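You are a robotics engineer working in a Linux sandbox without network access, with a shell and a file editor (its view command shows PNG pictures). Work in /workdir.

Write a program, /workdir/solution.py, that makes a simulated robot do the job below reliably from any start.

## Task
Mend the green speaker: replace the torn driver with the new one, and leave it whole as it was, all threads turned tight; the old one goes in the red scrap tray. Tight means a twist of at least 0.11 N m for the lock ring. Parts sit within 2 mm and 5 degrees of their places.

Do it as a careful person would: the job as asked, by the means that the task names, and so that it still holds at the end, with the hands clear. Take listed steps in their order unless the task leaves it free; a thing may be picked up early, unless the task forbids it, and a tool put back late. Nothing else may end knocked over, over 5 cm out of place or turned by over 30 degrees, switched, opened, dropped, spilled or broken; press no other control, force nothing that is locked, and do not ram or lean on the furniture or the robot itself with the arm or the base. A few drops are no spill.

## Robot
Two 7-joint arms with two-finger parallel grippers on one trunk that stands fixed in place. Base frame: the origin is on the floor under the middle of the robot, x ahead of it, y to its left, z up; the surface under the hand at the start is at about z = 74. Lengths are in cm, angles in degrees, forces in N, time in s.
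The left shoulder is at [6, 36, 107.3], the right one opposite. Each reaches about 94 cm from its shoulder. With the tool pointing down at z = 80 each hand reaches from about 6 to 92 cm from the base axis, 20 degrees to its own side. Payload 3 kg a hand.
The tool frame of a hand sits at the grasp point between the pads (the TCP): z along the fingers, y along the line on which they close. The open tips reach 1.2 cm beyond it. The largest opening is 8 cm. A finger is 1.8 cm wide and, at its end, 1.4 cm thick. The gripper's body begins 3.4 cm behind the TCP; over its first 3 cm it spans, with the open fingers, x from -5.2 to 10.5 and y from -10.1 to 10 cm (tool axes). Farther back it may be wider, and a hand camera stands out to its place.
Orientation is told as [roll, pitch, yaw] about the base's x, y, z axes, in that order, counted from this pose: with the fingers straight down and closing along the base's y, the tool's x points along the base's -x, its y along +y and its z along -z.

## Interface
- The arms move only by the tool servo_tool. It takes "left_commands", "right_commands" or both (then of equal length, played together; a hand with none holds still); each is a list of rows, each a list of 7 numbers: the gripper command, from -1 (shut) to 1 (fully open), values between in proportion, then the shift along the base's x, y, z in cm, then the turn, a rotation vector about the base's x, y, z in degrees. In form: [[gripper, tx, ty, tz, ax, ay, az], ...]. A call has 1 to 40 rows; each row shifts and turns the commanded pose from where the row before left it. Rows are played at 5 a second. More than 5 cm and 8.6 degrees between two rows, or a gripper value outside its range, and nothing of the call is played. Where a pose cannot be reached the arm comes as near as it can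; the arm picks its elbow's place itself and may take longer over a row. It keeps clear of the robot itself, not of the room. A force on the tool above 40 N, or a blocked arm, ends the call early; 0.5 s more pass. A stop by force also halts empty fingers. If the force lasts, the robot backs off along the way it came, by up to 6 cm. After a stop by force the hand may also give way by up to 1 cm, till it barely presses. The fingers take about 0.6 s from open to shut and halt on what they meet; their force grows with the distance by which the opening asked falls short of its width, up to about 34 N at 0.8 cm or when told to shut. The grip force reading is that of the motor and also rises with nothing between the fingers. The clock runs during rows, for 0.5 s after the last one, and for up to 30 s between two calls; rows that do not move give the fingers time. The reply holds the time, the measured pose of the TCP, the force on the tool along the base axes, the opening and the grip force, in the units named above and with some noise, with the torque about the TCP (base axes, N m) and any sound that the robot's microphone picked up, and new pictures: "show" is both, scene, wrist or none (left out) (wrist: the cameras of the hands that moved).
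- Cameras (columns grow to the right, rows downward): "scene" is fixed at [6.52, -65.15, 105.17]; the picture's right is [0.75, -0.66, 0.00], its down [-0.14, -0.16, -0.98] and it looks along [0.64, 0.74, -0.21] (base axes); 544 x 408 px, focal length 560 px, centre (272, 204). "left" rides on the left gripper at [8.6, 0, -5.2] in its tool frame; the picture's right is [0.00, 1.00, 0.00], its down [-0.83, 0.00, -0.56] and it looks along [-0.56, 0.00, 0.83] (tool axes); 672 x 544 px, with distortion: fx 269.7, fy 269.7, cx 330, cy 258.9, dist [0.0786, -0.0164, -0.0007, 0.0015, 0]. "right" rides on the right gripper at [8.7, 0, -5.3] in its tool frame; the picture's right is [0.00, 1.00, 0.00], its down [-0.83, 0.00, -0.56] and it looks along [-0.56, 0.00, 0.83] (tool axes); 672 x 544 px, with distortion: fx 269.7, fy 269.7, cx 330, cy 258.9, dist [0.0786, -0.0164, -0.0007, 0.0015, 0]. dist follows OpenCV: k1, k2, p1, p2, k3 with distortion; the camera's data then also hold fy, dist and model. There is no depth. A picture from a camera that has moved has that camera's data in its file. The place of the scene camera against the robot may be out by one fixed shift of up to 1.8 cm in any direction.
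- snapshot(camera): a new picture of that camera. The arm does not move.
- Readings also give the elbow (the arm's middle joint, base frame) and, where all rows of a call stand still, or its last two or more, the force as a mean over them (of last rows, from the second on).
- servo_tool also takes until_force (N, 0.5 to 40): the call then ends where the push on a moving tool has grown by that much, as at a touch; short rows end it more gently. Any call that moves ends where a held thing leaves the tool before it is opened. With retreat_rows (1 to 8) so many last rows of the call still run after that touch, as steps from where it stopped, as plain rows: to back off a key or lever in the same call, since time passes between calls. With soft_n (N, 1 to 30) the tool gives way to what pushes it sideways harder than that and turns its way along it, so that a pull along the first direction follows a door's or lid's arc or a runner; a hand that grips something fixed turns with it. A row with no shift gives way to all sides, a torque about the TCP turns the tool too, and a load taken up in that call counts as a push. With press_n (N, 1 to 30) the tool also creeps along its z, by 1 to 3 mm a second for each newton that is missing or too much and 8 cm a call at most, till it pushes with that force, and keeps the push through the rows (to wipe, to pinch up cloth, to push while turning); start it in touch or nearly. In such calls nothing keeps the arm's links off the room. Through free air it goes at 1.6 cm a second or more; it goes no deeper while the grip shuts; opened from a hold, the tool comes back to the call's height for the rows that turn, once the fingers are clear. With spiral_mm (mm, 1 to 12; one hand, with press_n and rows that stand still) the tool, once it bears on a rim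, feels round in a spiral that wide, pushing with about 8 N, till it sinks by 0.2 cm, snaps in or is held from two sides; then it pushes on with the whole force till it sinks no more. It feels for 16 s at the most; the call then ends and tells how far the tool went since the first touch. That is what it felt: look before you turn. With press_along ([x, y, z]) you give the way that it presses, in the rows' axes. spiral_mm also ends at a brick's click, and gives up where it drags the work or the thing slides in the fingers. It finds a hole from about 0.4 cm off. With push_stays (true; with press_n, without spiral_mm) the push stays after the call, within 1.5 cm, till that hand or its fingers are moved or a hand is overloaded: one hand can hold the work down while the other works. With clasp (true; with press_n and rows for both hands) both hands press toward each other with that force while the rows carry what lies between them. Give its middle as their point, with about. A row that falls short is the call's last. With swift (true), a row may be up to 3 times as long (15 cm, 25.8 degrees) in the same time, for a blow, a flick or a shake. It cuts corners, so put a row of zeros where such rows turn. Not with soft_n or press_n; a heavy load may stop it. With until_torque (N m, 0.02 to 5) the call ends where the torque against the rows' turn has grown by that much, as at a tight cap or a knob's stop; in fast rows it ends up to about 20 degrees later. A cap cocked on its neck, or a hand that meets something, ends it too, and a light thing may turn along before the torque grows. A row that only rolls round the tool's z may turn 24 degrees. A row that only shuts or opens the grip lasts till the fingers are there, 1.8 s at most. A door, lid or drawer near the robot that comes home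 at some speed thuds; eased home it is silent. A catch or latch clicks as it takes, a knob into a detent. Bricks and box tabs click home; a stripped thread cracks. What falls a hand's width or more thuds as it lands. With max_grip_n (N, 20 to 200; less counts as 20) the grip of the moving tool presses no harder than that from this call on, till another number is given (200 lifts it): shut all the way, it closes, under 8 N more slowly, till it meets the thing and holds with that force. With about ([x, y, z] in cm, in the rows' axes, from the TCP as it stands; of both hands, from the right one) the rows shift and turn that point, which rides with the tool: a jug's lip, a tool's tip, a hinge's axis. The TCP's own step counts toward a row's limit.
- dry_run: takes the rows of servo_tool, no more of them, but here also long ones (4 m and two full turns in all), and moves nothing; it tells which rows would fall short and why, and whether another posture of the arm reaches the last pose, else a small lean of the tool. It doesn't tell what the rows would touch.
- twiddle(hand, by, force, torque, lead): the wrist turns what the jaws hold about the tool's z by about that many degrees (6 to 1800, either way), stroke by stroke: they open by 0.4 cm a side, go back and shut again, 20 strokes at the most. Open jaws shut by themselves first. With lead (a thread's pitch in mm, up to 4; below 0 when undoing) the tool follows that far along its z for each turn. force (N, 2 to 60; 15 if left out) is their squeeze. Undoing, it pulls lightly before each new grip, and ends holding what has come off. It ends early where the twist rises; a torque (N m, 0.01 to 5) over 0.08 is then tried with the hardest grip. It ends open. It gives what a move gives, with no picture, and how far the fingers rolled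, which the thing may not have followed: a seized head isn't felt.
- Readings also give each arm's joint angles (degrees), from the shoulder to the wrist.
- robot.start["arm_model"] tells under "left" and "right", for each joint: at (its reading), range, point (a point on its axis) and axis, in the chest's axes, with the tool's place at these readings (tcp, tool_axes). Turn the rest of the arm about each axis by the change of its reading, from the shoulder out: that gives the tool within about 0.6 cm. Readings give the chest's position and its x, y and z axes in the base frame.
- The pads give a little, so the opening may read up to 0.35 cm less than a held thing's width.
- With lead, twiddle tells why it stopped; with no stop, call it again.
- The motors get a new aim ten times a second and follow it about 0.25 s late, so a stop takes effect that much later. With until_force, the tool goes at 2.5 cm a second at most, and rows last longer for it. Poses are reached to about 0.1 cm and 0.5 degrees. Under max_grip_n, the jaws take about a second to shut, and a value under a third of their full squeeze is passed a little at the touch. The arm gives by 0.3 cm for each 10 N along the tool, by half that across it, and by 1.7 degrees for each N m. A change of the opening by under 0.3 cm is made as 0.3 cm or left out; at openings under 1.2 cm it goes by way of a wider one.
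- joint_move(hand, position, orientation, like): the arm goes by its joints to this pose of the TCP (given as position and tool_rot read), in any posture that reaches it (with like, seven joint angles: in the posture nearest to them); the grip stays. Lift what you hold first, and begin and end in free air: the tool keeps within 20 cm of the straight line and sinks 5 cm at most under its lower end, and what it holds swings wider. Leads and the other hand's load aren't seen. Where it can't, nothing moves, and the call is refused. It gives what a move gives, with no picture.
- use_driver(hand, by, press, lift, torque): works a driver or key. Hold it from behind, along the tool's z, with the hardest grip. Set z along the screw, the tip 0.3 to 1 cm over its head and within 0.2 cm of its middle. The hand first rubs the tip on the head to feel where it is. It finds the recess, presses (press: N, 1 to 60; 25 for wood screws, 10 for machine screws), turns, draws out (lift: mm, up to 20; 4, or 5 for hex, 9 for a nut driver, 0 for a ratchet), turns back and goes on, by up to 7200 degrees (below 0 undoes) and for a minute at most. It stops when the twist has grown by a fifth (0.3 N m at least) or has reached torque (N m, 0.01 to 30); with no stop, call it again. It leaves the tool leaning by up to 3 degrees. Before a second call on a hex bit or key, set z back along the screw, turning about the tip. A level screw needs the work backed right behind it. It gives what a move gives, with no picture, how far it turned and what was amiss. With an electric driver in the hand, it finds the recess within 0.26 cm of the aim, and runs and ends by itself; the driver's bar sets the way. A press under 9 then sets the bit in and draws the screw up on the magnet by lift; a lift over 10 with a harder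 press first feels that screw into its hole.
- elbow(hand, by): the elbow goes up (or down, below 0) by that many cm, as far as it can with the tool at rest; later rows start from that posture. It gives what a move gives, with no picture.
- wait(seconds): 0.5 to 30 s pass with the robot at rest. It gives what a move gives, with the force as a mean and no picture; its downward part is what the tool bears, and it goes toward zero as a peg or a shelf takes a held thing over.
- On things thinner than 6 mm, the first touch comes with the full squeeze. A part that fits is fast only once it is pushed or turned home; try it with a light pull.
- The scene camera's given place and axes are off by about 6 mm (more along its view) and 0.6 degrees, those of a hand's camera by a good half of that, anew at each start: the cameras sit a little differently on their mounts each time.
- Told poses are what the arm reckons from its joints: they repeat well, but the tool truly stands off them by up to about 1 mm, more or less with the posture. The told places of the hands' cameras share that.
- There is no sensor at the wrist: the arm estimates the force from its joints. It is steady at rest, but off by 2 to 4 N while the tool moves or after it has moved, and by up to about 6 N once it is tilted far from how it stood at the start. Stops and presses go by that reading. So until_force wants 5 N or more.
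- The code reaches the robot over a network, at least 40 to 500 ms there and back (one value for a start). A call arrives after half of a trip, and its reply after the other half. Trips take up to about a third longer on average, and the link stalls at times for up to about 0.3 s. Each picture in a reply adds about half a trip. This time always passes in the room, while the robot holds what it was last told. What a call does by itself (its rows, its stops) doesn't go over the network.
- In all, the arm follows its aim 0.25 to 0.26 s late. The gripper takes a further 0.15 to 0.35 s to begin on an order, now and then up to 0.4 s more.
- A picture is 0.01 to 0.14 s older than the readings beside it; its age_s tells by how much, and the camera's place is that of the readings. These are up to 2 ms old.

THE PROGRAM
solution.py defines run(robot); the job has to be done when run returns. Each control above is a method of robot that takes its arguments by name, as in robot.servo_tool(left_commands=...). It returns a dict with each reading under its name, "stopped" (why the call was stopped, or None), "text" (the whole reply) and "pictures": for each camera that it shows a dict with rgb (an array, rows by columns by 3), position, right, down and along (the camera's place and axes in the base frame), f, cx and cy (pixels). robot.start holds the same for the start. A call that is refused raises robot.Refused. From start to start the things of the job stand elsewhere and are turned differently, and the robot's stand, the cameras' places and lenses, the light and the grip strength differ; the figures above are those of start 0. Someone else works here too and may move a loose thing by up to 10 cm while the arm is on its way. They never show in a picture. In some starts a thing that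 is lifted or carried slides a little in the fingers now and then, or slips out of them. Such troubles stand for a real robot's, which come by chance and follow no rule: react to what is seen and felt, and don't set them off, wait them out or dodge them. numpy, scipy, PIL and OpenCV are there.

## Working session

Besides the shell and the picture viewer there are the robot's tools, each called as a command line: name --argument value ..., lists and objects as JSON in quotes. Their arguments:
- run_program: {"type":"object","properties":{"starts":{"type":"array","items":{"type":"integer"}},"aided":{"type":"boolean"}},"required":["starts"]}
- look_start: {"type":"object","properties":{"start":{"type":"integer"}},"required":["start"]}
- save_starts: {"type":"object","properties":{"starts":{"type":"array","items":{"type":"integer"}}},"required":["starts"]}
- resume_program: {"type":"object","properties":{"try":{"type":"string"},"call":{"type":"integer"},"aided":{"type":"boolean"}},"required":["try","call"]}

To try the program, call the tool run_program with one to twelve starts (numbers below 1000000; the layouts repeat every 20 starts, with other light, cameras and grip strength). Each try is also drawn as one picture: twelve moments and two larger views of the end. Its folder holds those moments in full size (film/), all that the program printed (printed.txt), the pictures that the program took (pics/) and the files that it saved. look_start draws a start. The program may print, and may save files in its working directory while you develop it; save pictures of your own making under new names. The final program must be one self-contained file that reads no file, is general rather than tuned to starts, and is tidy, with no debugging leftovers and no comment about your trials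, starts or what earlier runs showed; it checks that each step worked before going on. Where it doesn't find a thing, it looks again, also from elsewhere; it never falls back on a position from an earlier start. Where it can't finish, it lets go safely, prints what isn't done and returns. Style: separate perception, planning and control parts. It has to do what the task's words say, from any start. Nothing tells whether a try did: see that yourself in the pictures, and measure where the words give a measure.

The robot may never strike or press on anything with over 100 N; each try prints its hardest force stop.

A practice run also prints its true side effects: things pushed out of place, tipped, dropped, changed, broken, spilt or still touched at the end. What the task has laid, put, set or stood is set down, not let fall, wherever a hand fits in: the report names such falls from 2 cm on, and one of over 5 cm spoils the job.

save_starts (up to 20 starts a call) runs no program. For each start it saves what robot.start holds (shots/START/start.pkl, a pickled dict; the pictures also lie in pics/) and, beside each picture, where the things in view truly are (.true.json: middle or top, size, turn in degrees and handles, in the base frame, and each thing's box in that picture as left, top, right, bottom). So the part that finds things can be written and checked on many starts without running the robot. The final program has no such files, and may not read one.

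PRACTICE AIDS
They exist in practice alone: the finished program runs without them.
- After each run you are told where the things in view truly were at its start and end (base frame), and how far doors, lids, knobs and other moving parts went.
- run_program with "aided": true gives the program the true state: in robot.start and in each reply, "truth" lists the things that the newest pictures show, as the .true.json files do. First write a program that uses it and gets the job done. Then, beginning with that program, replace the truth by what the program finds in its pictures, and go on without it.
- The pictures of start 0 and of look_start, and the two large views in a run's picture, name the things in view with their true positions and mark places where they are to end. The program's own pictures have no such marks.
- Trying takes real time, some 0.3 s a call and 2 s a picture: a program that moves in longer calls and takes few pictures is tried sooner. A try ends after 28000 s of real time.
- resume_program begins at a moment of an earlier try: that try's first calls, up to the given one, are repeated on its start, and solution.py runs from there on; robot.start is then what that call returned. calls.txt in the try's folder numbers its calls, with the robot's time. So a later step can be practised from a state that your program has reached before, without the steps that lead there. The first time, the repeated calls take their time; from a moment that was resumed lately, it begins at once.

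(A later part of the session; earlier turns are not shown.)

```bash
cd /workdir && for s in 9 11 12 14; do echo "=== $s"; cut -c1-200 runs/027_start$s/log.txt | grep -v -e ' pull ' -e lift_ -e 'carry_grille ' -e 'carry_ring ' -e 'carry_gasket ' -e ov1 | sed 's/\[-\?0.0, -\?0.0, -\?0.0\] //'; done
```

```text
=== 9
     T ov0 new drive [61.1, -18.7, 75.3] y45 t0; red scrap [72.5, 9.0, 75.5] y-90 t0
S [64.5 -8. ]
34 grip grille [64.52, -8.11, 79.45] F [-1.6, -1.0, 2.4] w 6.57 40.5 
38   ! [64.54, -7.96, 80.06] F [0.0, 1.5, 0.5] w 6.57 40.4 ['heard: pop']
47 set grille [53.96, -8.07, 75.67] F [0.7, 1.4, 0.9] w 6.6 41.2 ['stopped in row 12 : TOUCH now ']
     T parked_grille green gri [53.9, -7.9, 75.1] y-90 t0
78 grip ring [64.42, -8.09, 79.97] F [0.2, -0.9, 0.5] w 4.52 41.4 
131 undo [64.5, -8.14, 80.93] [-0.0, -0.0, 250.0] F [-0.9, 1.6, -0.3] w 4.55 19.0 ['fingers rolled: -790.0', 'strokes: 5', 'stopped: it has come off its thread and is still held']
148 set ring [54.07, 1.0, 75.94] F [-0.3, 2.6, 2.2] w 4.5 38.3 ['stopped in row 10 : TOUCH now ']
     T parked_ring lock ring [54.0, 1.1, 74.8] y90 t0
     T gasket0 orange ga [64.5, -8.0, 79.2] y-90 t0; torn driv [64.5, -8.0, 77.9] y-90 t0
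162 touch torn [64.48, -6.35, 80.41] F [-0.2, 1.7, 1.7] w 1.9 0.1 ['stopped in row 11 : TOUCH now ']
164 grip gasket [64.49, -6.37, 80.43] F [0.7, 0.0, 1.3] w 0.44 41.2 
165   ! [64.44, -6.65, 81.26] [14.0, -0.0, 0.0] F [-0.5, 0.9, 0.6] w 0.0 31.8 ['stopped in row 6 : the held thing left the tool is now the measured one']
165 peel [64.44, -6.65, 81.26] [14.0, -0.0, 0.0] F [-0.5, 0.9, 0.6] w 0.0 31.8 ['stopped in row 6 : the held thing left the tool is now the measured one']
     T peel orange ga [64.5, -7.9, 79.2] y-90 t0; torn driv [64.5, -7.9, 77.9] y-90 t0
178 touch torn [64.4, -6.38, 80.4] F [1.8, 2.2, 0.2] w 1.9 0.2 ['stopped in row 9 : TOUCH now l']
180 grip gasket [64.44, -6.4, 80.43] F [3.1, 1.4, 1.5] w 0.43 41.0 
182   ! [64.38, -6.68, 81.35] [14.0, -0.0, 0.0] F [-0.5, 2.1, 0.0] w 0.0 31.8 ['stopped in row 7 : the held thing left the tool is now the measured one']
182 peel [64.38, -6.68, 81.35] [14.0, -0.0, 0.0] F [-0.5, 2.1, 0.0] w 0.0 31.8 ['stopped in row 7 : the held thing left the tool is now the measured one']
     T peel orange ga [64.5, -7.9, 79.2] y-95 t0; torn driv [64.5, -8.0, 77.9] y-92 t0
190 touch torn [64.54, -6.29, 80.42] F [0.4, 2.7, 0.0] w 1.9 0.1 ['stopped in row 12 : TOUCH now ']
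191 grip gasket [64.51, -6.39, 80.41] F [3.3, 0.9, -0.1] w 0.44 41.0 
193   ! [64.36, -6.59, 80.78] [14.0, 0.0, -0.0] F [-0.8, 1.6, 0.1] w 0.0 31.8 ['stopped in row 5 : the held thing left the tool is now the measured one']
193 peel [64.36, -6.59, 80.78] [14.0, 0.0, -0.0] F [-0.8, 1.6, 0.1] w 0.0 31.8 ['stopped in row 5 : the held thing left the tool is now the measured one']
     T peel orange ga [64.5, -7.9, 79.2] y-93 t1; torn driv [64.5, -8.0, 77.9] y-89 t0
202 touch torn [64.56, -6.31, 80.39] F [0.2, 2.4, 1.9] w 1.9 0.1 ['stopped in row 12 : TOUCH now ']
204 grip gasket [64.57, -6.35, 80.4] F [0.0, 1.2, 2.0] w 0.43 41.1 
206   ! [64.5, -6.54, 81.02] [14.0, -0.0, 0.0] F [1.1, 1.9, 0.0] w 0.0 31.7 ['stopped in row 6 : the held thing left the tool is now the measured one']
206 peel [64.5, -6.54, 81.02] [14.0, -0.0, 0.0] F [1.1, 1.9, 0.0] w 0.0 31.7 ['stopped in row 6 : the held thing left the tool is now the measured one']
     T peel orange ga [64.5, -7.9, 79.3] y-96 t2; torn driv [64.5, -8.0, 77.9] y-93 t0
213 touch torn [64.55, -6.36, 80.4] F [-0.2, 2.8, 0.9] w 1.9 0.1 ['stopped in row 11 : TOUCH now ']
216 grip gasket [64.54, -6.37, 80.41] F [-0.4, 2.5, 0.8] w 0.44 41.2 
217   ! [64.47, -6.61, 81.22] [14.0, 0.0, 0.0] F [0.7, 2.1, 0.9] w 0.0 31.5 ['stopped in row 6 : the held thing left the tool is now the measured one']
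217 peel [64.47, -6.61, 81.22] [14.0, 0.0, 0.0] F [0.7, 2.1, 0.9] w 0.0 31.5 ['stopped in row 6 : the held thing left the tool is now the measured one']
     T peel orange ga [64.5, -7.9, 79.2] y-93 t0; torn driv [64.6, -8.0, 77.9] y-88 t0
225 touch torn [64.55, -6.33, 80.42] F [1.6, 1.6, 1.2] w 1.9 0.0 ['stopped in row 10 : TOUCH now ']
226 grip gasket [64.56, -6.37, 80.44] F [1.4, 0.2, 1.8] w 0.41 41.1 
228   ! [64.54, -6.44, 80.62] [5.0, -0.0, -0.0] F [0.6, 2.8, 1.3] w 0.0 31.8 ['stopped in row 3 : the force on the tool passed its limit at 52 N (the readings are from after the']
228 peel [64.54, -6.44, 80.62] [5.0, -0.0, -0.0] F [0.6, 2.8, 1.3] w 0.0 31.8 ['stopped in row 3 : the force on the tool passed its limit at 52 N (the readings are from after the']
     T peel orange ga [64.5, -7.9, 79.2] y-99 t0; torn driv [64.5, -8.0, 77.9] y-93 t0
239 set gasket [53.99, -23.29, 75.61] F [1.9, 1.3, 0.8] w 1.9 0.1 
     T parked_gasket orange ga [64.5, -8.0, 79.2] y-99 t0
torn by right 0
     T over_torn_driver torn driv [64.5, -8.0, 77.9] y-93 t0
254 grip torn driver [64.51, -8.05, 79.77] F [-0.7, 0.7, 0.5] w 3.67 40.9 
     T carry_torn torn driv [71.5, 6.6, 76.4] y-98 t0
264 set torn [71.58, 6.54, 77.76] F [0.2, 1.8, 2.1] w 3.65 40.2 ['stopped in row 11 : TOUCH now ']
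     T parked_torn torn driv [71.5, 6.5, 75.7] y-98 t0
     T empty new drive [61.1, -18.7, 75.3] y45 t0
new 0
     T over_new_driver new drive [61.1, -18.7, 75.3] y45 t0
282 grip new driver [61.05, -18.71, 76.96] F [-0.5, 0.8, 2.3] w 3.64 41.1 
     T carry_new new drive [64.5, -7.8, 81.1] y45 t0
294 set new [64.48, -8.15, 79.65] F [-0.1, 2.0, 0.6] w 3.64 41.1 ['stopped in row 22 : TOUCH now ']
     T seated_new new drive [64.5, -8.0, 77.9] y45 t0
     T over_gasket orange ga [71.5, 6.5, 77.0] y-104 t0
307   ! [71.92, 8.41, 78.19] [-1.0, -0.0, 0.0] F [-1.4, 1.6, 20.0] w 1.94 0.0 ['stopped in row 2 : the force on the tool passed its limit at 56 N (the readings are from after the']
309   ! [71.97, 8.5, 78.19] [-1.0, -1.0, 0.0] F [1.7, 3.5, 9.2] w 1.94 0.1 ['stopped in row 2 : the force on the tool passed its limit at 59 N (the readings are from after the']
312 mat [72.01, 8.53, 78.2] [-1.0, -2.0, 0.0] F [0.0, 0.9, 8.2] w 1.96 0.7 ['stopped in row 4 : the force on the tool passed its limit at 40 N (the readings are from after the']
315 grip gasket [72.02, 8.54, 78.22] [-1.0, -2.0, 0.0] F [1.5, 1.7, 6.2] w 0.44 41.2 
     T held_gasket orange ga [72.0, 7.1, 77.0] y-101 t1
     T carry_gasket2 orange ga [64.4, -7.9, 80.6] y-102 t7
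329 set gasket [64.59, -6.63, 80.66] [-1.0, -2.0, 0.0] F [1.3, 1.6, 1.8] w 0.44 40.3 ['stopped in row 9 : TOUCH now l']
     T seated_gasket orange ga [64.6, -8.1, 79.3] y-102 t1
338 press gasket [64.55, -7.96, 80.6] [-1.0, -2.0, 0.0] F [-1.8, 1.1, 9.0] w 2.64 0.0 
     T pressed_gasket new drive [64.6, -8.0, 77.9] y45 t0; orange ga [64.6, -8.0, 79.2] y-102 t1
     T over_lock_ring lock ring [54.0, 1.1, 74.8] y90 t0
352 grip lock ring [54.0, 1.14, 75.87] F [0.2, 1.0, 1.2] w 4.52 41.0 
     T carry_ring2 lock ring [64.5, -7.8, 81.2] y82 t1
363 set ring [64.48, -8.11, 80.41] F [1.6, 2.3, 1.7] w 4.43 37.1 ['stopped in row 16 : TOUCH now ']
     T set_ring lock ring [64.5, -8.0, 79.3] y80 t0
437 tighten [64.54, -8.05, 80.02] [0.0, -0.0, 69.0] F [1.0, 1.9, 0.3] w 6.72 0.1 ['fingers rolled: 824.0', 'strokes: 8', 'stopped: the twist at the wrist rose to the torque asked for']
     T tight lock ring [64.5, -8.0, 78.9] y-37 t0
     T over_green_grille green gri [53.9, -7.9, 75.1] y-90 t0
455 grip green grille [53.87, -7.91, 75.68] F [1.1, 1.6, 0.5] w 6.6 40.7 
     T carry_grille2 green gri [64.7, -7.9, 82.5] y-90 t0
469 set grille [64.35, -8.1, 79.62] F [1.3, 1.4, 0.8] w 6.6 41.1 ['stopped in row 20 : TOUCH now ']
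     T set_grille green gri [64.5, -8.0, 79.1] y-90 t0
473   ! [64.39, -8.09, 79.46] F [-5.5, -3.3, 21.9] w 6.6 41.5 ['heard: snap']
473 push grille [64.39, -8.09, 79.46] F [-5.5, -3.3, 21.9] w 6.6 41.5 ['heard: snap']
     T end new drive [64.5, -8.0, 77.9] y45 t0; green gri [64.5, -8.0, 79.0] y-90 t0
=== 11
     T ov0 new drive [63.7, -24.8, 75.3] y80 t0; red scrap [72.5, 4.0, 75.5] y-90 t0
S [ 64.5 -13. ]
33 grip grille [64.46, -13.06, 79.45] F [-0.3, -1.1, 0.2] w 6.58 38.3 
36   ! [64.45, -13.08, 80.06] F [-0.4, -0.2, -1.4] w 6.58 38.0 ['heard: pop']
44 set grille [54.05, -12.92, 75.63] F [1.0, 1.1, -0.2] w 6.6 38.3 ['stopped in row 13 : TOUCH now ']
     T parked_grille green gri [54.0, -13.0, 75.1] y-90 t0
68 grip ring [64.52, -13.04, 79.9] F [0.5, 0.8, -0.2] w 4.52 37.6 
121 undo [64.52, -13.0, 80.81] [1.0, -0.0, 240.0] F [-0.5, -0.2, -1.4] w 4.56 18.6 ['fingers rolled: -780.0', 'strokes: 5', 'stopped: it has come off its thread and is still held']
136 set ring [54.02, -4.02, 75.75] F [-0.1, 0.3, 0.5] w 4.52 36.9 ['stopped in row 12 : TOUCH now ']
     T parked_ring lock ring [54.0, -4.0, 74.8] y90 t0
     T gasket0 orange ga [64.5, -13.0, 79.2] y-90 t0; torn driv [64.5, -13.0, 77.9] y-90 t0
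148 touch torn [64.56, -11.29, 80.56] F [0.6, -1.9, -0.3] w 1.89 0.0 ['stopped in row 10 : TOUCH now ']
150 grip gasket [64.55, -11.3, 80.57] F [-0.1, -1.9, -0.3] w 0.45 38.0 
151   ! [64.51, -11.56, 81.31] [14.0, 0.0, 0.0] F [0.6, -1.9, -0.5] w 0.0 29.9 ['stopped in row 6 : the held thing left the tool is now the measured one']
151 peel [64.51, -11.56, 81.31] [14.0, 0.0, 0.0] F [0.6, -1.9, -0.5] w 0.0 29.9 ['stopped in row 6 : the held thing left the tool is now the measured one']
     T peel orange ga [64.5, -12.9, 79.2] y-91 t0; torn driv [64.5, -13.0, 77.9] y-90 t0
162 touch torn [64.48, -11.31, 80.53] F [0.9, -0.8, -0.5] w 1.9 0.0 ['stopped in row 9 : TOUCH now l']
164 grip gasket [64.53, -11.35, 80.57] F [2.6, -3.0, -0.5] w 0.43 37.7 
166   ! [64.42, -11.69, 81.18] [14.0, 0.0, 0.0] F [1.2, 0.5, -2.5] w 0.0 29.5 ['stopped in row 6 : the held thing left the tool is now the measured one']
166 peel [64.42, -11.69, 81.18] [14.0, 0.0, 0.0] F [1.2, 0.5, -2.5] w 0.0 29.5 ['stopped in row 6 : the held thing left the tool is now the measured one']
     T peel orange ga [64.5, -12.9, 79.2] y-93 t0; torn driv [64.5, -13.0, 77.9] y-93 t0
176 touch torn [64.59, -11.36, 80.52] F [0.4, -1.3, 1.4] w 1.9 0.1 ['stopped in row 8 : TOUCH now l']
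178 grip gasket [64.59, -11.36, 80.53] F [0.4, -1.1, 1.6] w 0.42 37.9 
180   ! [64.53, -11.7, 81.42] [14.0, -0.0, 0.0] F [-0.3, -0.9, -1.4] w 0.0 29.5 ['stopped in row 7 : the held thing left the tool is now the measured one']
180 peel [64.53, -11.7, 81.42] [14.0, -0.0, 0.0] F [-0.3, -0.9, -1.4] w 0.0 29.5 ['stopped in row 7 : the held thing left the tool is now the measured one']
     T peel orange ga [64.5, -12.9, 79.2] y-93 t0; torn driv [64.5, -13.0, 77.9] y-93 t0
187 touch torn [64.48, -11.29, 80.55] F [-1.4, -1.5, -0.6] w 1.9 0.0 ['stopped in row 9 : TOUCH now l']
188 grip gasket [64.51, -11.32, 80.57] F [0.1, -3.6, 0.2] w 0.45 37.6 
189   ! [64.49, -11.62, 81.09] [14.0, 0.0, 0.0] F [0.9, 0.7, -3.0] w 0.0 29.3 ['stopped in row 5 : the held thing left the tool is now the measured one']
189 peel [64.49, -11.62, 81.09] [14.0, 0.0, 0.0] F [0.9, 0.7, -3.0] w 0.0 29.3 ['stopped in row 5 : the held thing left the tool is now the measured one']
     T peel orange ga [64.5, -12.9, 79.3] y-93 t1; torn driv [64.5, -13.0, 77.9] y-92 t0
197 touch torn [64.52, -11.39, 80.57] F [0.1, -0.4, 0.2] w 1.9 0.0 ['stopped in row 9 : TOUCH now l']
199 grip gasket [64.52, -11.38, 80.58] F [0.4, -0.3, 0.2] w 0.44 37.5 
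201 peel [64.53, -11.76, 82.13] [14.0, 0.0, 0.0] F [2.6, -0.4, -2.2] w 0.45 37.8 
     T peel orange ga [64.5, -13.0, 80.6] y-95 t10; torn driv [64.5, -13.0, 77.9] y-94 t0
208 set gasket [53.99, -20.26, 75.56] F [1.3, 0.0, 0.2] w 0.45 38.2 
     T parked_gasket orange ga [53.9, -21.9, 74.2] y-96 t0
torn by right 0
     T over_torn_driver torn driv [64.5, -13.0, 77.9] y-94 t0
222 grip torn driver [64.51, -13.08, 79.76] F [0.6, -4.0, -1.4] w 3.75 37.9 
     T carry_torn torn driv [71.5, 1.5, 76.6] y-94 t0
231 set torn [71.54, 1.49, 77.56] F [-0.1, 0.0, -0.4] w 3.64 38.1 ['stopped in row 13 : TOUCH now ']
     T parked_torn torn driv [71.5, 1.3, 75.7] y-94 t0
     T empty new drive [63.7, -24.8, 75.3] y80 t0
new 0
     T over_new_driver new drive [63.7, -24.8, 75.3] y80 t0
245   ! [63.7, -24.64, 77.67] F [-1.8, -0.4, -1.4] w 6.54 0.1 ['stopped in row 2 : the force on the tool passed its limit at 66 N (the readings are from after the']
248   ! [63.83, -24.79, 77.49] [3.0, -1.0, 1.0] F [-1.7, -0.1, 2.1] w 6.55 0.3 ['stopped in row 2 : the force on the tool passed its limit at 43 N (the readings are from after the']
251 grip new driver [63.88, -24.6, 77.45] [2.0, -1.0, 1.0] F [-0.1, 0.2, 12.9] w 3.64 38.2 
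     T carry_new new drive [64.4, -12.9, 80.6] y84 t1
263 set new [64.66, -13.09, 80.11] [2.0, -0.0, 1.0] F [0.1, -0.5, -0.4] w 3.64 38.0 ['stopped in row 18 : TOUCH now ']
     T seated_new new drive [64.5, -12.9, 77.9] y84 t0
     T over_gasket orange ga [53.9, -21.9, 74.2] y-96 t0
275 mat [53.93, -20.21, 75.29] F [1.1, -0.5, -1.1] w 1.94 0.1 ['stopped in row 10 : TOUCH now ']
278 grip gasket [53.95, -20.24, 75.39] F [0.5, -0.4, -1.3] w 0.43 38.3 
     T held_gasket orange ga [53.9, -21.8, 74.3] y-95 t0
     T carry_gasket2 orange ga [64.4, -12.9, 80.6] y-95 t0
287 set gasket [64.64, -11.41, 80.54] F [-1.4, -0.5, 0.3] w 0.43 37.6 ['stopped in row 8 : TOUCH now l']
     T seated_gasket orange ga [64.6, -13.0, 79.3] y-97 t1
295 press gasket [64.47, -13.03, 80.71] F [0.3, 1.4, 1.9] w 2.63 0.2 ['stopped in row 9 : TOUCH now l']
     T pressed_gasket new drive [64.5, -12.9, 77.9] y84 t0; orange ga [64.6, -13.0, 79.2] y-97 t0
     T over_lock_ring lock ring [54.0, -4.0, 74.8] y90 t0
308 grip lock ring [54.02, -4.02, 75.87] F [0.6, -0.1, 0.5] w 4.52 38.0 
     T carry_ring2 lock ring [64.5, -12.9, 81.3] y90 t0
317 set ring [64.52, -13.12, 81.26] F [1.0, 0.6, 0.1] w 4.52 37.9 ['stopped in row 8 : TOUCH now l']
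     T set_ring lock ring [64.5, -13.0, 80.2] y90 t0
408 tighten [64.51, -13.03, 80.71] [-1.0, 0.0, 29.0] F [-0.1, 1.8, -2.3] w 6.85 0.1 ['fingers rolled: 974.0', 'strokes: 9', 'stopped: the twist at the wrist rose to the torque asked for']
     T tight lock ring [64.5, -13.0, 78.9] y-137 t0
     T over_green_grille green gri [54.0, -13.0, 75.1] y-90 t0
422 grip green grille [53.97, -13.02, 75.62] F [0.2, -0.2, -1.1] w 6.6 37.2 
     T carry_grille2 green gri [64.6, -12.9, 82.6] y-90 t0
435 set grille [64.45, -13.1, 79.53] F [2.0, 0.5, -0.4] w 6.6 37.5 ['stopped in row 21 : TOUCH now ']
     T set_grille green gri [64.5, -13.0, 79.1] y-90 t0
438   ! [64.48, -13.06, 79.41] F [-5.1, -2.9, 21.0] w 6.6 37.8 ['heard: snap']
438 push grille [64.48, -13.06, 79.41] F [-5.1, -2.9, 21.0] w 6.6 37.8 ['heard: snap']
     T end new drive [64.5, -13.0, 77.9] y70 t0; green gri [64.5, -13.0, 79.0] y-90 t0
=== 12
     T ov0 new drive [82.4, -11.8, 75.3] y5 t0; red scrap [82.5, 4.0, 75.5] y-90 t0
S [ 74.5 -13. ]
11   ! [77.27, -13.06, 90.09] [-0.0, 16.0, 0.0] F [0.5, -2.0, -0.5] w 8.0 0.1 ['right hand out of reach, approached as far as the arm can: row 3 (row 3: the arm is stretched; short by 0.2 cm']
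28 grip grille [74.53, -12.99, 79.38] F [0.3, -1.9, 0.3] w 6.58 33.8 
31   ! [74.56, -12.98, 80.0] F [-0.9, -0.5, 1.1] w 6.58 34.0 ['heard: pop']
39 set grille [64.04, -12.92, 75.58] F [-0.6, 0.4, 0.9] w 6.6 34.1 ['stopped in row 12 : TOUCH now ']
     T parked_grille green gri [64.0, -12.9, 75.1] y-90 t0
62 grip ring [74.53, -12.99, 79.96] F [0.8, -0.4, -0.8] w 4.53 33.9 
114 undo [74.46, -13.04, 80.91] [0.0, 0.0, 230.0] F [-0.4, 0.6, -1.3] w 4.55 19.7 ['fingers rolled: -770.0', 'strokes: 5', 'stopped: it has come off its thread and is still held']
131 set ring [64.03, -4.05, 75.86] F [0.8, -0.7, 0.8] w 4.49 32.2 ['stopped in row 12 : TOUCH now ']
     T parked_ring lock ring [64.0, -4.1, 74.8] y83 t0
     T gasket0 orange ga [74.5, -13.0, 79.2] y-90 t0; torn driv [74.5, -13.0, 77.9] y-90 t0
146 touch torn [74.53, -11.39, 80.47] F [1.6, 0.6, 1.0] w 1.93 0.0 ['stopped in row 10 : TOUCH now ']
148 grip gasket [74.53, -11.38, 80.47] F [1.4, 0.7, 0.7] w 0.44 33.9 
150 peel [74.44, -11.73, 81.99] [14.0, 0.0, 0.0] F [0.4, -0.9, -0.3] w 0.44 34.2 
     T peel orange ga [74.4, -13.0, 80.5] y-89 t9; torn driv [74.5, -13.0, 77.9] y-89 t0
157 set gasket [64.04, -20.36, 75.57] F [0.2, -0.7, 0.8] w 0.45 33.8 
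     T parked_gasket orange ga [64.1, -22.0, 74.2] y-89 t0
torn by left 20
173   ! [70.55, -9.11, 90.36] [-0.0, 5.0, -47.0] F [0.0, 0.0, 0.1] w 5.4 0.1 ['left hand out of reach, approached as far as the arm can: row 7 (row 7: the arm is stretched; short by 0.5 cm ']
     T over_torn_driver torn driv [74.5, -13.0, 77.9] y-89 t0
174   ! [70.44, -9.08, 90.04] [0.0, 6.0, -51.0] F [0.3, -0.4, -0.1] w 5.4 0.2 ['left hand out of reach, approached as far as the arm can: row 1 (row 1: the arm is stretched; short by 0.5 cm ']
175   ! [70.27, -9.08, 89.71] [0.0, 6.0, -55.0] F [0.1, 0.0, -0.5] w 5.4 0.0 ['left hand out of reach, approached as far as the arm can: row 1 (row 1: the arm is stretched; short by 0.5 cm ']
=== 14
     T ov0 new drive [84.8, -3.0, 75.3] y-139 t0; red scrap [82.5, 14.0, 75.5] y-90 t0
S [74.5 -3. ]
11   ! [76.88, -2.95, 90.05] [-0.0, 7.0, -0.0] F [-0.5, 0.7, -0.8] w 8.0 0.1 ['right hand out of reach, approached as far as the arm can: row 2 (row 2: the arm is stretched; short by 0.3 cm']
31 grip grille [74.44, -2.98, 79.3] F [0.9, 0.9, 1.1] w 6.58 35.1 
37   ! [74.47, -2.99, 80.25] F [0.0, 0.4, -0.4] w 6.58 35.2 ['heard: pop']
46 set grille [64.05, -2.97, 75.51] F [0.0, 0.4, 0.5] w 6.6 34.8 ['stopped in row 13 : TOUCH now ']
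     T parked_grille green gri [64.1, -3.0, 75.1] y-90 t0
70 grip ring [74.51, -3.01, 79.84] F [-1.1, -0.9, 0.4] w 4.53 34.8 
123 undo [74.45, -2.99, 80.74] [-0.0, 0.0, 230.0] F [-1.0, -1.9, -2.8] w 4.55 17.0 ['fingers rolled: -770.0', 'strokes: 5', 'stopped: it has come off its thread and is still held']
125   ! [74.48, -2.93, 82.99] [-0.0, 0.0, 230.0] F [0.2, 0.3, -1.0] w 3.24 0.0 ['stopped in row 6 : the held thing left the tool is now the measured one']
139 set ring [64.03, 6.04, 75.25] F [-0.5, 0.4, 0.6] w 0.0 24.1 
     T parked_ring lock ring [74.3, -2.7, 79.6] y-37 t23
     T gasket0 orange ga [74.5, -2.9, 79.2] y-89 t0; torn driv [74.5, -2.9, 77.9] y-89 t0
154   ! [74.15, -1.31, 80.44] [-1.0, -1.0, 0.0] F [-1.6, 0.5, 0.3] w 1.91 0.0 ['stopped in row 2 : the force on the tool passed its limit at 62 N (the readings are from after the']
157 touch torn [74.76, -1.31, 80.47] [-1.0, -2.0, 0.0] F [-0.3, -1.1, 1.0] w 1.93 0.3 ['stopped in row 12 : TOUCH now ']
159 grip gasket [74.72, -1.27, 80.51] [-1.0, -2.0, 0.0] F [-1.3, -0.3, 1.3] w 0.87 35.0 
161 peel [74.73, -1.63, 81.97] [13.0, -2.0, -0.0] F [0.1, 0.6, -2.0] w 0.85 35.3 
     T peel orange ga [74.7, -3.0, 80.4] y-89 t10; torn driv [74.5, -2.9, 77.9] y-89 t0
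169 set gasket [64.03, -10.42, 75.53] F [-0.4, -0.4, -0.6] w 0.87 35.1 
     T parked_gasket orange ga [63.9, -12.2, 74.2] y-89 t0
torn by left 10
     T over_torn_driver torn driv [74.5, -2.9, 77.9] y-89 t0
198 grip torn driver [74.29, -2.93, 79.83] [0.0, 10.0, -180.0] F [0.8, -0.7, 1.2] w 3.61 34.8 
     T carry_torn torn driv [81.5, 14.0, 76.6] y-90 t0
207 set torn [81.37, 13.98, 77.6] [0.0, 10.0, -180.0] F [-0.2, 3.4, 2.1] w 3.61 35.0 ['stopped in row 13 : TOUCH now l']
     T parked_torn torn driv [81.6, 14.0, 75.7] y-90 t0
     T empty new drive [84.8, -3.0, 75.3] y-139 t0
new 30
228   ! [76.84, -3.14, 85.76] [0.0, 8.0, 47.0] F [-0.2, 0.4, -0.7] w 6.51 0.0 ['right hand out of reach, approached as far as the arm can: row 7 (row 7: the arm is stretched; short by 0.5 cm']
229   ! [76.81, -3.22, 85.78] [0.0, 8.0, 48.0] F [0.4, 0.0, -0.5] w 6.51 0.0 ['right hand out of reach, approached as far as the arm can: row 1 (row 1: the arm is stretched; short by 0.5 cm']
     T over_new_driver new drive [84.8, -3.0, 75.3] y-139 t0
230   ! [76.81, -3.22, 85.68] [0.0, 8.0, 49.0] F [0.6, -0.3, -0.2] w 6.51 0.0 ['right hand out of reach, approached as far as the arm can: row 1 (row 1: the arm is stretched; short by 0.6 cm']
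232   ! [76.76, -3.28, 85.64] [-0.0, 8.0, 50.0] F [0.7, 0.4, -1.3] w 6.51 0.1 ['right hand out of reach, approached as far as the arm can: row 1 (row 1: the arm is stretched; short by 0.6 cm']
```

```bash
cd /workdir && cat dev/lib.py; for i in 5 6 7 8 9 10; do echo "### e$i"; cat dev/e$i.py | cut -c1-220 | head -24; done
```

```text
import numpy as np, cv2, pickle
from scipy.spatial.transform import Rotation as Rot
QUIET=[0]
R0=np.diag([-1.,1,-1])
def rpy(r): return Rot.from_euler('xyz',r,degrees=True)
class A:
    def __init__(s,robot,hand):
        s.r=robot; s.h=hand; s.g=1.0
        s.sync(robot.start)
    def show(s,o,tag=''):
        h=s.h
        if QUIET[0]==2: return
        if not (QUIET[0] and not o['stopped']): print(tag,o[h+'_position'],np.round(s.e,1).tolist(),'F',o[h+'_force'],'w',o[h+'_grip_width'],o[h+'_gripper_force'])
        ex=[l for l in o['text'].split('\n') if not l.startswith(('left_','right_','time','chest','stops so','right joints','left joints'))]
        if ex: print('     ',ex)
    def sync(s,o):
        s.last=o
        s.p=np.array(o[s.h+'_position'],float); e=np.array(o[s.h+'_tool_rot'],float)
        J=o[s.h+'_joint angles']
        guess=(25-J[6]) if s.h=='right' else (J[6]-25)
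        e[2]+=360*np.round((guess-e[2])/360); s.e=e
    def rows(s,rows,tag='',**k):
        o=s.r.servo_tool(**{s.h+'_commands':[list(map(float,r)) for r in rows]},**k)
        s.sync(o); s.show(o,tag); return o
    def go(s,p=None,r=None,step=3.,tag='',still=1,**k):
        p=s.p if p is None else np.array(p,float); e=s.e if r is None else np.array(r,float)
        d=p-s.p
        n=int(max(1,np.ceil(np.linalg.norm(d)/step),np.ceil(np.linalg.norm(e-s.e)/8)))
        Rs=[rpy(s.e+(e-s.e)*i/n) for i in range(n+1)]
        rows=[[s.g,*(d/n),*np.degrees((Rs[i+1]*Rs[i].inv()).as_rotvec())] for i in range(n)]+[[s.g,0,0,0,0,0,0]]*still
        while len(rows)>40:
            o=s.rows(rows[:40],tag,**k); rows=rows[40:]
            if o['stopped']: return o
        return s.rows(rows,tag or 'go',**k)
    def grip(s,w,n=3,**k):
        s.g=float(np.clip(w/4-1,-1,1))
        return s.rows([[s.g,0,0,0,0,0,0]]*n,'grip',**k)
    def snap(s,name,cam=None,show=('gasket','driver','lock','grille')):
        cam=cam or s.h
        o=s.r.snapshot(camera=cam)
        d=dict(o); pickle.dump(d,open(f'{name}.pkl','wb'))
        if 'truth' in o:
            print('   T',name,'; '.join(f"{t['name'][:8]} {t['centre']} t{t['tilt']} z{t['foot_top_z']} {t['size'][:2] if 'gask' in t['name'] else ''}" for t in o['truth'] if any(k in t['name'] for k in show)))
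        return o
def truth(o,name):
    for t in o['truth']:
        if t['name']==name: return t
def rotrows(R1,R2,d,g,step=3.):
    rv=np.degrees((R2*R1.inv()).as_rotvec()); d=np.array(d,float)
    n=int(max(1,np.ceil(np.linalg.norm(d)/step),np.ceil(np.linalg.norm(rv)/8)))
    return [[g,*(d/n),*(rv/n)]]*n
def goR(a,p,R,step=3.,**k):
    cur=rpy(a.last[a.h+'_tool_rot'])
    return a.rows(rotrows(cur,R,np.array(p)-a.p,a.g,step)+[[a.g,0,0,0,0,0,0]],'goR',**k)
def settle(a,p,tol=0.04,n=5):
    q=QUIET[0]; QUIET[0]=2
    for i in range(n):
        if np.linalg.norm((np.array(p)-a.p)[:2])<tol: break
        a.rows([[a.g,*(np.array(p)-a.p),0,0,0]]+[[a.g,0,0,0,0,0,0]])
    QUIET[0]=q
### e5
def run(robot):
    a=A(robot,'right'); a.g=5.5/4-1
    l=A(robot,'left')
    g=np.array([64.5,-8,79])
    S=('gasket','torn')
    a.go([g[0],g[1],80.3],[0,0,0],step=0.5)
    a.grip(4.3)
    a.grip(3.0); a.snap(f'k0',show=S)
    a.go(a.p+[0,0,3],step=0.5)
    a.go([56,-8,95])
    l.sync(a.last)
    l.go([56,25,100],[0,0,-90]); print(l.last['left_joint angles'])
    R=Rot.from_euler('x',-90,degrees=True)*Rot.from_euler('z',-90,degrees=True)
    zc=95-1.1-0.2-2.0
    goR(l,[56,10,zc],R); print(l.last['left_joint angles'])
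    l.snap('l1',show=S)
    goR(l,[56,-3,zc],R); l.snap('l2',show=S)
    l.grip(5)
    goR(l,[56,-8.3,zc],R,step=1); l.snap('l3',show=S); print(l.last['left_joint angles'])
    l.grip(0,max_grip_n=25); l.snap('l4',show=S)
    a.sync(l.last); a.snap('r4',show=S); a.snap('sc','scene',show=S)
    for i in range(8):
        o=a.rows([[a.g,0,0,0.1,0,0,0]]+[[a.g,0,0,0,0,0,0]]*3); l.sync(o); l.show(o,'   L'); l.snap(f'p{i}',show=S)
    a.go(a.p+[0,0,2]); l.snap('pz',show=S)
### e6
def run(robot):
    a=A(robot,'right'); l=A(robot,'left'); l.g=-1
    S=('gasket','torn')
    p0=a.p.copy()
    for k,(dz,w) in enumerate([(-0.1,3.0),(-0.2,3.0),(-0.35,3.0)]):
        a.grip(4.4)
        a.go(p0+[0,0,dz],step=0.3); 
        a.grip(w); l.snap(f'l{k}',show=S)
        for i in range(12):
            o=a.rows([[a.g,0,0,0.1,0,0,0]]+[[a.g,0,0,0,0,0,0]]*2); print('        LF',o['left_force'],o['left_position'])
            if i%2: a.snap(f'p{k}_{i}',show=S)
            if o['right_gripper_force']<3: break
        else: break
### e7
def run(robot):
    a=A(robot,'right'); a.g=5.5/4-1
    g=np.array([64.5,-8,79])
    S=('gasket','torn')
    for k,(w,h) in enumerate([(3.65,0.2),(3.6,0.2),(3.5,0.4)]):
        a.go([g[0],g[1],80.32],[0,0,0],step=0.5)
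        a.grip(4.3)
        a.grip(w); a.snap(f'k{k}0',show=S)
        a.go(a.p+[0,0,h],step=0.3)
        piv=a.p+[0,-1.9,-1.3]
        for i in range(8):
            o=a.rows([[a.g,0,0,0,1.5,0,0]]*2+[[a.g,0,0,0,0,0,0]]*1,about=list(map(float,piv-a.p))); 
            if i>0: o=a.snap(f'k{k}{i+1}',show=S)
            if i>1 and truth(o,'torn driver')['tilt']<1: break
        a.go(a.p+[0,0,1.5]);  o=a.snap(f'k{k}y',show=S)
        if truth(o,'orange gasket')['centre'][2]<80: break
        a.go([g[0],g[1],a.p[2]],[0,0,0]); o=a.snap(f'k{k}yy',show=S)
        a.go([g[0],g[1],80.32],step=0.3); a.grip(4.6); o=a.snap(f'k{k}z',show=S)
        if abs(truth(o,'orange gasket')['centre'][2]-79.2)>0.05: break
### e8
def run(robot):
    a=A(robot,'right'); l=A(robot,'left'); l.g=-1
    S=('gasket','torn')
    a.grip(4.4)
    a.go(a.p+[0,0,5]); a.go(a.p+[0,-17,8]); l.sync(a.last)
    l.snap('i0',show=S)
    for i in range(6):
        l.rows([[l.g,0,0,0,0,7.5,0]]*4+[[l.g,0,0,0,0,0,0]]); print(l.last['left_joint angles']); l.snap(f'i{i+1}',show=S)
### e9
def trial(a,g,pre=0,ang=12,rate=3,piv=0.0,lift=0.0,press=0,grip=200,dy=0,dx=0):
    h=a.h
    a.go([g[0]+dx,g[1]+1.7+dy,81.2],[pre,0,0]); 
    if abs(a.last[h+'_grip_width']-1.6)>0.2: a.grip(1.6)
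    a.rows([[a.g,0,0,-0.1,0,0,0]]*14,until_force=5)
    z0=a.p[2]
    if press: a.rows([[a.g,0,0,-press,0,0,0]])
    a.grip(0,max_grip_n=grip); w0=a.last[h+'_grip_width']; z1=a.p[2]
    P=np.array([a.p[0],a.p[1]-1.7+piv,z0-1.2])
    n=int(np.ceil((ang-pre)/rate))
    o=a.rows([[a.g,0,0,lift/n,(ang-pre)/n,0,0]]*n+[[a.g,0,0,0.3,0,0,0]]*4,about=list(map(float,P-a.p)))
    w1=o[h+'_grip_width']
    o=a.r.snapshot(camera=h)
    G=truth(o,'orange gasket'); D=truth(o,'torn driver')
    res='OK' if G['centre'][2]>80 and D['centre'][2]<78.05 else 'BOTH' if G['centre'][2]>80 else 'LOST'
    print(res,(pre,ang,rate,piv,lift,press,grip,dy,dx),z0,z1,w0,w1,G['centre'],G['tilt'],D['centre'],D['tilt'])
    if res!='LOST':
        a.go([g[0]+dx,g[1]+1.7+dy,81.8],[0,0,0]); a.go([g[0]+dx,g[1]+1.7+dy,80.55],step=0.3); a.grip(1.6); a.go(a.p+[0,0,1.0])
    if res!='LOST' or G['tilt']>0:
        a.grip(2.4)
        a.go([g[0],g[1],81.0],[0,0,0]); a.rows([[a.g,0,0,-0.1,0,0,0]]*10,until_force=10); z=a.p[2]; a.go(a.p+[0,0,1])
        if z>80.7: print('not reset',z); return False
    return True
def run(robot):
### e10
def run(robot):
    a=A(robot,'right'); a.g=5.5/4-1
    g=np.array([64.5,-8,79]); S=('lock',)
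    QUIET[0]=2
    a.go(a.p+[0,0,3]); a.grip(6); a.go([68.6,-24,83],[0,0,90]); a.go([68.6,-24,75.6]); settle(a,[68.6,-24,75.6]); a.grip(0); a.grip(6); x=a.p[0]
    a.go(None,[0,0,0]); settle(a,[x,-24,75.6])
    QUIET[0]=0
    a.grip(0); a.go(a.p+[0,0,7]); a.go([g[0],g[1],81.6]); settle(a,[g[0],g[1],81.6]); a.snap('r0',show=S)
    for i in range(8):
        a.rows([[a.g,0,0,-0.1,0,0,0]]*2+[[a.g,0,0,0,0,0,0]]*2); a.snap(f'r1{i}',show=S)
        if a.last['right_force'][2]>8: break
    for k in range(4):
        o=robot.twiddle(hand='right',by=360,force=20,lead=2,torque=0.15); a.sync(o); a.show(o,'tw'); print(o['right_moment']); o2=a.snap(f't{k}',show=S)
        if 'twist' in o['text'] or 'tight' in o['text'] or truth(o2,'lock ring')['tilt']>10: break
```

```bash
cd /workdir && for r in 010 011 012 013 014 015 016; do echo "### $r"; cut -c1-170 runs/${r}_start0/printed.txt | head -14; done
```

```text
### 010
grip t 188.7 p [56.04, -8.08, 94.95] r [0.4, 0.1, -0.1] F [-0.8, -1.1, -1.2] M [-0.02, -0.03, 0.07] w 4.33 0.1
go t 189.8 p [56.05, -8.04, 94.94] r [0.4, 0.1, -0.1] F [-0.8, -1.5, -1.2] M [-0.03, -0.02, 0.08] w 4.33 0.0
grip t 191.5 p [56.05, -7.91, 94.93] r [0.4, 0.1, -0.1] F [-1.3, 0.9, -0.6] M [-0.12, -0.04, 0.05] w 3.69 26.3
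   T l0 orange gasket [56.1, -7.9, 93.8] y-89.0 t1 z[93.5, 94.0] [3.8, 3.8, 0.4]; torn driver [56.1, -7.9, 92.5] y-90.0 t1 z[91.1, 93.9] 
 t 193.2 p [56.04, -7.92, 94.97] r [0.4, 0.1, -0.1] F [-0.4, 1.3, -1.5] M [-0.15, 0.0, 0.06] w 3.69 26.7
        LF [0.6, 2.1, 1.9] [56.06, -8.22, 91.69]
 t 194.5 p [56.01, -7.95, 95.01] r [0.4, 0.1, -0.1] F [-0.3, 0.5, -3.3] M [-0.02, -0.12, -0.06] w 3.69 27.1
        LF [0.0, 1.6, 2.6] [56.07, -8.23, 91.75]
   T p0_1 orange gasket [56.1, -7.9, 93.9] y-89.0 t1 z[93.6, 94.1] [3.8, 3.8, 0.4]; torn driver [56.1, -7.9, 92.6] y-90.0 t1 z[91.2, 93.9] 
 t 196.0 p [56.04, -7.93, 95.23] r [0.4, 0.0, -0.1] F [-0.4, 0.4, -0.1] M [0.04, -0.3, -0.01] w 2.93 1.3
      ['stopped in row 3 (right hand): the held thing left the tool; the commanded pose is now the measured one']
        LF [0.0, 0.6, 1.5] [56.05, -8.24, 91.7]
grip t 197.7 p [56.04, -7.97, 95.22] r [0.5, 0.1, -0.1] F [0.0, -2.6, -0.9] M [0.12, -0.21, -0.05] w 4.37 0.0
go t 199.1 p [56.04, -7.99, 94.94] r [0.8, 0.0, -0.1] F [-0.5, -2.7, 4.4] M [0.25, -0.19, 0.04] w 4.37 0.1
### 011
go t 162.0 p [64.51, -7.98, 80.27] r [0.4, 0.1, 0.0] F [0.5, 0.4, 0.1] M [0.05, 0.36, -0.08] w 5.55 0.0
grip t 163.7 p [64.5, -7.97, 80.27] r [0.4, 0.1, 0.0] F [0.3, 0.3, 0.1] M [0.06, 0.35, -0.07] w 4.33 0.0
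grip t 165.2 p [64.51, -7.97, 80.27] r [0.4, 0.1, 0.0] F [0.3, 0.5, 0.2] M [0.05, 0.35, -0.08] w 3.69 31.7
      ['stopped in row 3 (right hand): the held thing left the tool; the commanded pose is now the measured one']
   T k00 orange gasket [64.5, -8.0, 79.2] y-90.0 t0 z[79.0, 79.4] [3.8, 3.8, 0.4]; torn driver [64.5, -8.0, 77.9] y-90.0 t0 z[76.6, 79.3] 
go t 167.4 p [64.5, -7.98, 81.45] r [0.4, 0.1, 0.0] F [-1.6, 1.8, -0.7] M [-0.06, 0.04, -0.1] w 3.69 31.8
 t 168.8 p [64.48, -7.84, 81.47] r [0.4, 0.1, 0.0] F [-1.4, 1.8, -1.3] M [0.02, -0.1, -0.17] w 3.69 32.2
 t 170.1 p [64.46, -7.73, 81.45] r [0.3, 0.1, 0.0] F [-1.3, 0.5, -0.7] M [0.08, -0.13, -0.16] w 3.69 31.8
   T k02 orange gasket [64.5, -7.7, 80.4] y-90.0 t0 z[80.2, 80.6] [3.8, 3.8, 0.4]; torn driver [64.5, -7.7, 79.1] y-90.0 t0 z[77.8, 80.4] 
 t 171.7 p [64.5, -7.71, 81.46] r [0.2, 0.1, -0.1] F [-1.4, -3.3, -1.2] M [0.11, -0.09, -0.15] w 3.69 32.4
   T k03 orange gasket [64.5, -7.7, 80.4] y-90.0 t0 z[80.2, 80.6] [3.8, 3.8, 0.4]; torn driver [64.5, -7.7, 79.1] y-90.0 t0 z[77.8, 80.5] 
 t 173.4 p [64.53, -7.6, 81.55] r [0.1, 0.1, -0.1] F [-2.1, -6.4, 0.4] M [0.12, -0.24, -0.14] w 3.69 31.9
   T k04 orange gasket [64.5, -7.6, 80.5] y-90.0 t0 z[80.3, 80.7] [3.8, 3.8, 0.4]; torn driver [64.5, -7.7, 79.2] y-90.0 t2 z[77.8, 80.5] 
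 t 175.0 p [64.54, -7.58, 81.57] r [0.0, 0.1, -0.1] F [-3.1, -8.0, 1.7] M [0.09, -0.21, -0.15] w 3.69 31.8
### 012
go [64.5, -7.98, 80.31] [0.4, 0.1, 0.0] F [-0.2, 0.7, -0.2] w 5.55 0.0
grip [64.5, -7.98, 80.31] [0.3, 0.1, 0.0] F [-0.4, 0.6, -0.1] w 4.33 0.0
grip [64.5, -7.98, 80.31] [0.4, 0.1, 0.0] F [-0.3, 0.7, -0.1] w 3.72 6.7
   T k00 orange g [64.5, -8.0, 79.2] t0 z[79.0, 79.4] [3.8, 3.8]; torn dri [64.5, -8.0, 77.9] t0 z[76.6, 79.3] 
go [64.49, -7.98, 81.31] [0.4, 0.1, 0.0] F [-0.1, 1.9, -3.1] w 3.72 7.5
 [64.5, -7.83, 81.33] [0.4, 0.1, 0.0] F [0.2, 1.1, -0.1] w 3.72 6.9
 [64.57, -7.75, 81.34] [0.2, 0.0, -0.1] F [1.2, -2.0, -0.9] w 3.72 7.2
   T k02 orange g [64.6, -7.7, 80.2] t0 z[80.0, 80.4] [3.8, 3.8]; torn dri [64.6, -7.7, 78.9] t0 z[77.6, 80.3] 
 [64.59, -7.67, 81.38] [0.1, 0.1, 0.0] F [0.9, -3.1, -1.5] w 3.72 6.6
   T k03 orange g [64.6, -7.7, 80.3] t0 z[80.0, 80.5] [3.8, 3.8]; torn dri [64.6, -7.7, 79.0] t1 z[77.6, 80.3] 
 [64.57, -7.63, 81.42] [0.0, 0.1, -0.1] F [0.2, -6.7, -0.6] w 3.72 7.0
   T k04 orange g [64.6, -7.6, 80.3] t1 z[80.1, 80.6] [3.8, 3.8]; torn dri [64.6, -7.7, 79.0] t2 z[77.6, 80.4] 
 [64.61, -7.52, 81.47] [-0.1, 0.1, -0.1] F [-0.9, -9.3, 0.9] w 3.76 7.4
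   T k05 orange g [64.6, -7.5, 80.4] t3 z[80.1, 80.8] [3.8, 3.8]; torn dri [64.5, -7.7, 79.1] t6 z[77.5, 80.6] 
### 013
go [64.51, -8.0, 80.43] [0.4, 0.0, 0.0] F [0.4, 0.4, 0.0] w 5.55 0.0
grip [64.51, -8.0, 80.43] [0.4, 0.0, 0.0] F [0.2, 0.3, 0.0] w 4.33 0.1
grip [64.51, -8.0, 80.43] [0.3, 0.0, 0.0] F [0.2, 0.4, 0.0] w 3.76 1.3
   T k00 orange g [64.5, -8.0, 79.2] t0 z[79.0, 79.4] [3.8, 3.8]; torn dri [64.5, -8.0, 77.9] t0 z[76.6, 79.3] 
go [64.51, -8.0, 80.43] [0.3, 0.0, 0.0] F [0.2, 0.5, 0.1] w 3.76 1.9
 [64.51, -8.02, 80.57] [3.2, 0.0, 0.1] F [-2.1, 0.2, -0.9] w 3.72 0.1
 [64.53, -8.11, 80.68] [6.1, -0.1, 0.1] F [-0.1, 0.2, 0.1] w 3.72 0.1
   T k02 orange g [64.5, -7.9, 79.2] t0 z[79.0, 79.4] [3.8, 3.8]; torn dri [64.5, -7.9, 77.9] t0 z[76.6, 79.2] 
 [64.52, -8.18, 80.76] [9.4, 0.1, 0.0] F [0.0, -1.6, -2.4] w 3.72 0.0
   T k03 orange g [64.5, -7.9, 79.2] t0 z[79.0, 79.4] [3.8, 3.8]; torn dri [64.5, -7.9, 77.9] t0 z[76.6, 79.2] 
go [64.57, -8.21, 82.27] [9.4, 0.1, 0.0] F [0.8, -0.1, -1.0] w 3.72 0.0
   T k0y orange g [64.5, -7.9, 79.2] t0 z[79.0, 79.4] [3.8, 3.8]; torn dri [64.5, -7.9, 77.9] t0 z[76.6, 79.2] 
### 014
go [64.5, -7.98, 80.32] [0.4, 0.0, 0.0] F [0.1, 0.6, -0.1] w 5.55 0.0
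grip [64.5, -7.98, 80.32] [0.3, 0.0, 0.0] F [-0.1, 0.5, -0.1] w 4.33 0.0
grip [64.5, -7.98, 80.32] [0.4, 0.0, 0.0] F [-0.1, 0.7, -0.1] w 3.76 3.6
   T k00 orange g [64.5, -8.0, 79.2] t0 z[79.0, 79.4] [3.8, 3.8]; torn dri [64.5, -8.0, 77.9] t0 z[76.6, 79.3] 
go [64.49, -7.99, 80.5] [0.4, 0.0, 0.0] F [0.2, 0.8, -1.9] w 3.76 4.4
 [64.52, -8.05, 80.63] [3.3, 0.0, 0.0] F [-2.5, 0.1, -1.7] w 3.76 4.3
 [64.52, -8.14, 80.72] [6.2, -0.1, 0.0] F [-0.4, 1.4, 0.5] w 3.76 4.2
   T k02 orange g [64.5, -8.0, 79.6] t6 z[79.2, 80.0] [3.8, 3.8]; torn dri [64.5, -7.9, 78.3] t6 z[76.8, 79.8] 
 [64.52, -8.22, 80.77] [9.1, -0.2, 0.0] F [0.2, -0.8, -2.5] w 3.76 4.1
   T k03 orange g [64.5, -8.0, 79.7] t9 z[79.1, 80.2] [3.8, 3.8]; torn dri [64.5, -7.9, 78.4] t9 z[76.8, 80.0] 
 [64.57, -8.28, 80.92] [12.2, 0.0, -0.1] F [1.4, -1.5, -2.4] w 3.76 4.3
   T k04 orange g [64.6, -8.0, 79.8] t11 z[79.2, 80.4] [3.8, 3.8]; torn dri [64.5, -7.8, 78.5] t11 z[76.8, 80.2] 
 [64.53, -8.4, 80.93] [15.1, -0.1, -0.1] F [-0.6, -1.0, -0.1] w 3.76 4.5
   T k05 orange g [64.6, -8.0, 79.8] t13 z[79.1, 80.5] [3.8, 3.8]; torn dri [64.5, -7.8, 78.5] t13 z[76.8, 80.3] 
### 015
== trial 3.65
grip [56.04, -8.08, 94.95] [0.4, 0.1, -0.1] F [-0.8, -1.1, -1.2] w 4.33 0.1
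go [56.05, -7.9, 95.47] [0.4, 0.0, 0.0] F [-0.1, -1.3, -2.4] w 4.37 0.1
go [56.07, -8.0, 94.99] [0.7, 0.0, 0.0] F [0.2, -1.3, 3.7] w 4.33 0.0
grip [56.02, -7.97, 94.92] [0.0, -0.1, 0.0] F [1.2, -0.4, 2.2] w 3.76 4.0
   T l0 orange g [56.0, -8.0, 93.8] t1 z[93.5, 94.1] [3.8, 3.8]; torn dri [56.0, -7.9, 92.5] t1 z[91.1, 93.9] 
 [56.0, -8.03, 95.49] [0.0, -0.1, 0.0] F [-1.9, 1.2, -0.1] w 3.65 0.1
      ['stopped in row 7 (right hand): the held thing left the tool; the commanded pose is now the measured one']
        LF [0.3, 1.4, 1.4] [56.04, -8.24, 91.69]
   T p0 orange g [56.0, -8.0, 93.8] t2 z[93.5, 94.1] [3.8, 3.8]; torn dri [56.1, -8.0, 92.5] t2 z[91.1, 93.9] 
go [56.06, -7.95, 95.13] [0.1, -0.1, 0.0] F [-0.8, 0.9, 4.5] w 3.65 0.1
   T q0 orange g [56.0, -8.0, 93.8] t1 z[93.5, 94.0] [3.8, 3.8]; torn dri [56.1, -8.0, 92.5] t1 z[91.1, 93.8] 
== trial 3.5
grip [56.04, -8.02, 95.06] [0.1, -0.1, 0.0] F [1.0, -2.1, 3.0] w 4.33 0.0
### 016
grip [56.04, -8.08, 94.95] [0.4, 0.1, -0.1] F [-0.7, -1.1, -1.2] w 4.33 0.1
go [55.99, -7.97, 100.0] [0.3, 0.1, 0.0] F [0.2, 1.3, -1.7] w 4.37 0.0
go [55.98, -25.03, 108.02] [0.4, 0.1, 0.0] F [-0.5, 1.4, -1.8] w 4.37 0.1
   T i0 orange g [56.0, -8.0, 93.8] t1 z[93.6, 94.0] [3.8, 3.8]; torn dri [56.1, -8.0, 92.5] t1 z[91.2, 93.9] 
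 [56.06, -8.24, 91.69] [-89.6, -59.8, -0.5] F [-0.4, -0.1, 0.8] w 2.77 20.2
[4.5, 38.5, 25.1, 113.2, 104.7, 65.0, -125.3]
   T i1 orange g [57.1, -8.0, 93.5] t30 z[92.4, 94.7] [3.8, 3.8]; torn dri [56.5, -8.0, 92.4] t30 z[90.3, 94.5] 
 [56.06, -8.24, 91.62] [-89.8, -29.7, -0.1] F [0.2, 1.2, 1.3] w 2.77 20.2
[3.1, 39.0, 26.7, 113.1, 104.1, 64.2, -95.6]
   T i2 orange g [57.9, -8.0, 92.8] t60 z[91.0, 94.5] [3.8, 3.8]; torn dri [56.8, -8.0, 92.1] t60 z[89.8, 94.4] 
 [56.05, -8.26, 91.7] [-90.1, 0.1, 0.0] F [0.5, 0.1, 1.9] w 2.77 20.0
[1.6, 39.5, 28.4, 113.2, 103.7, 63.5, -66.1]
   T i3 orange g [58.2, -8.0, 91.8] t90 z[89.9, 93.7] [3.8, 3.8]; torn dri [56.9, -8.0, 91.7] t90 z[89.8, 93.6] 
 [56.07, -8.22, 91.65] [-89.8, 30.1, 0.2] F [-0.5, 0.1, 1.6] w 2.77 20.1
```

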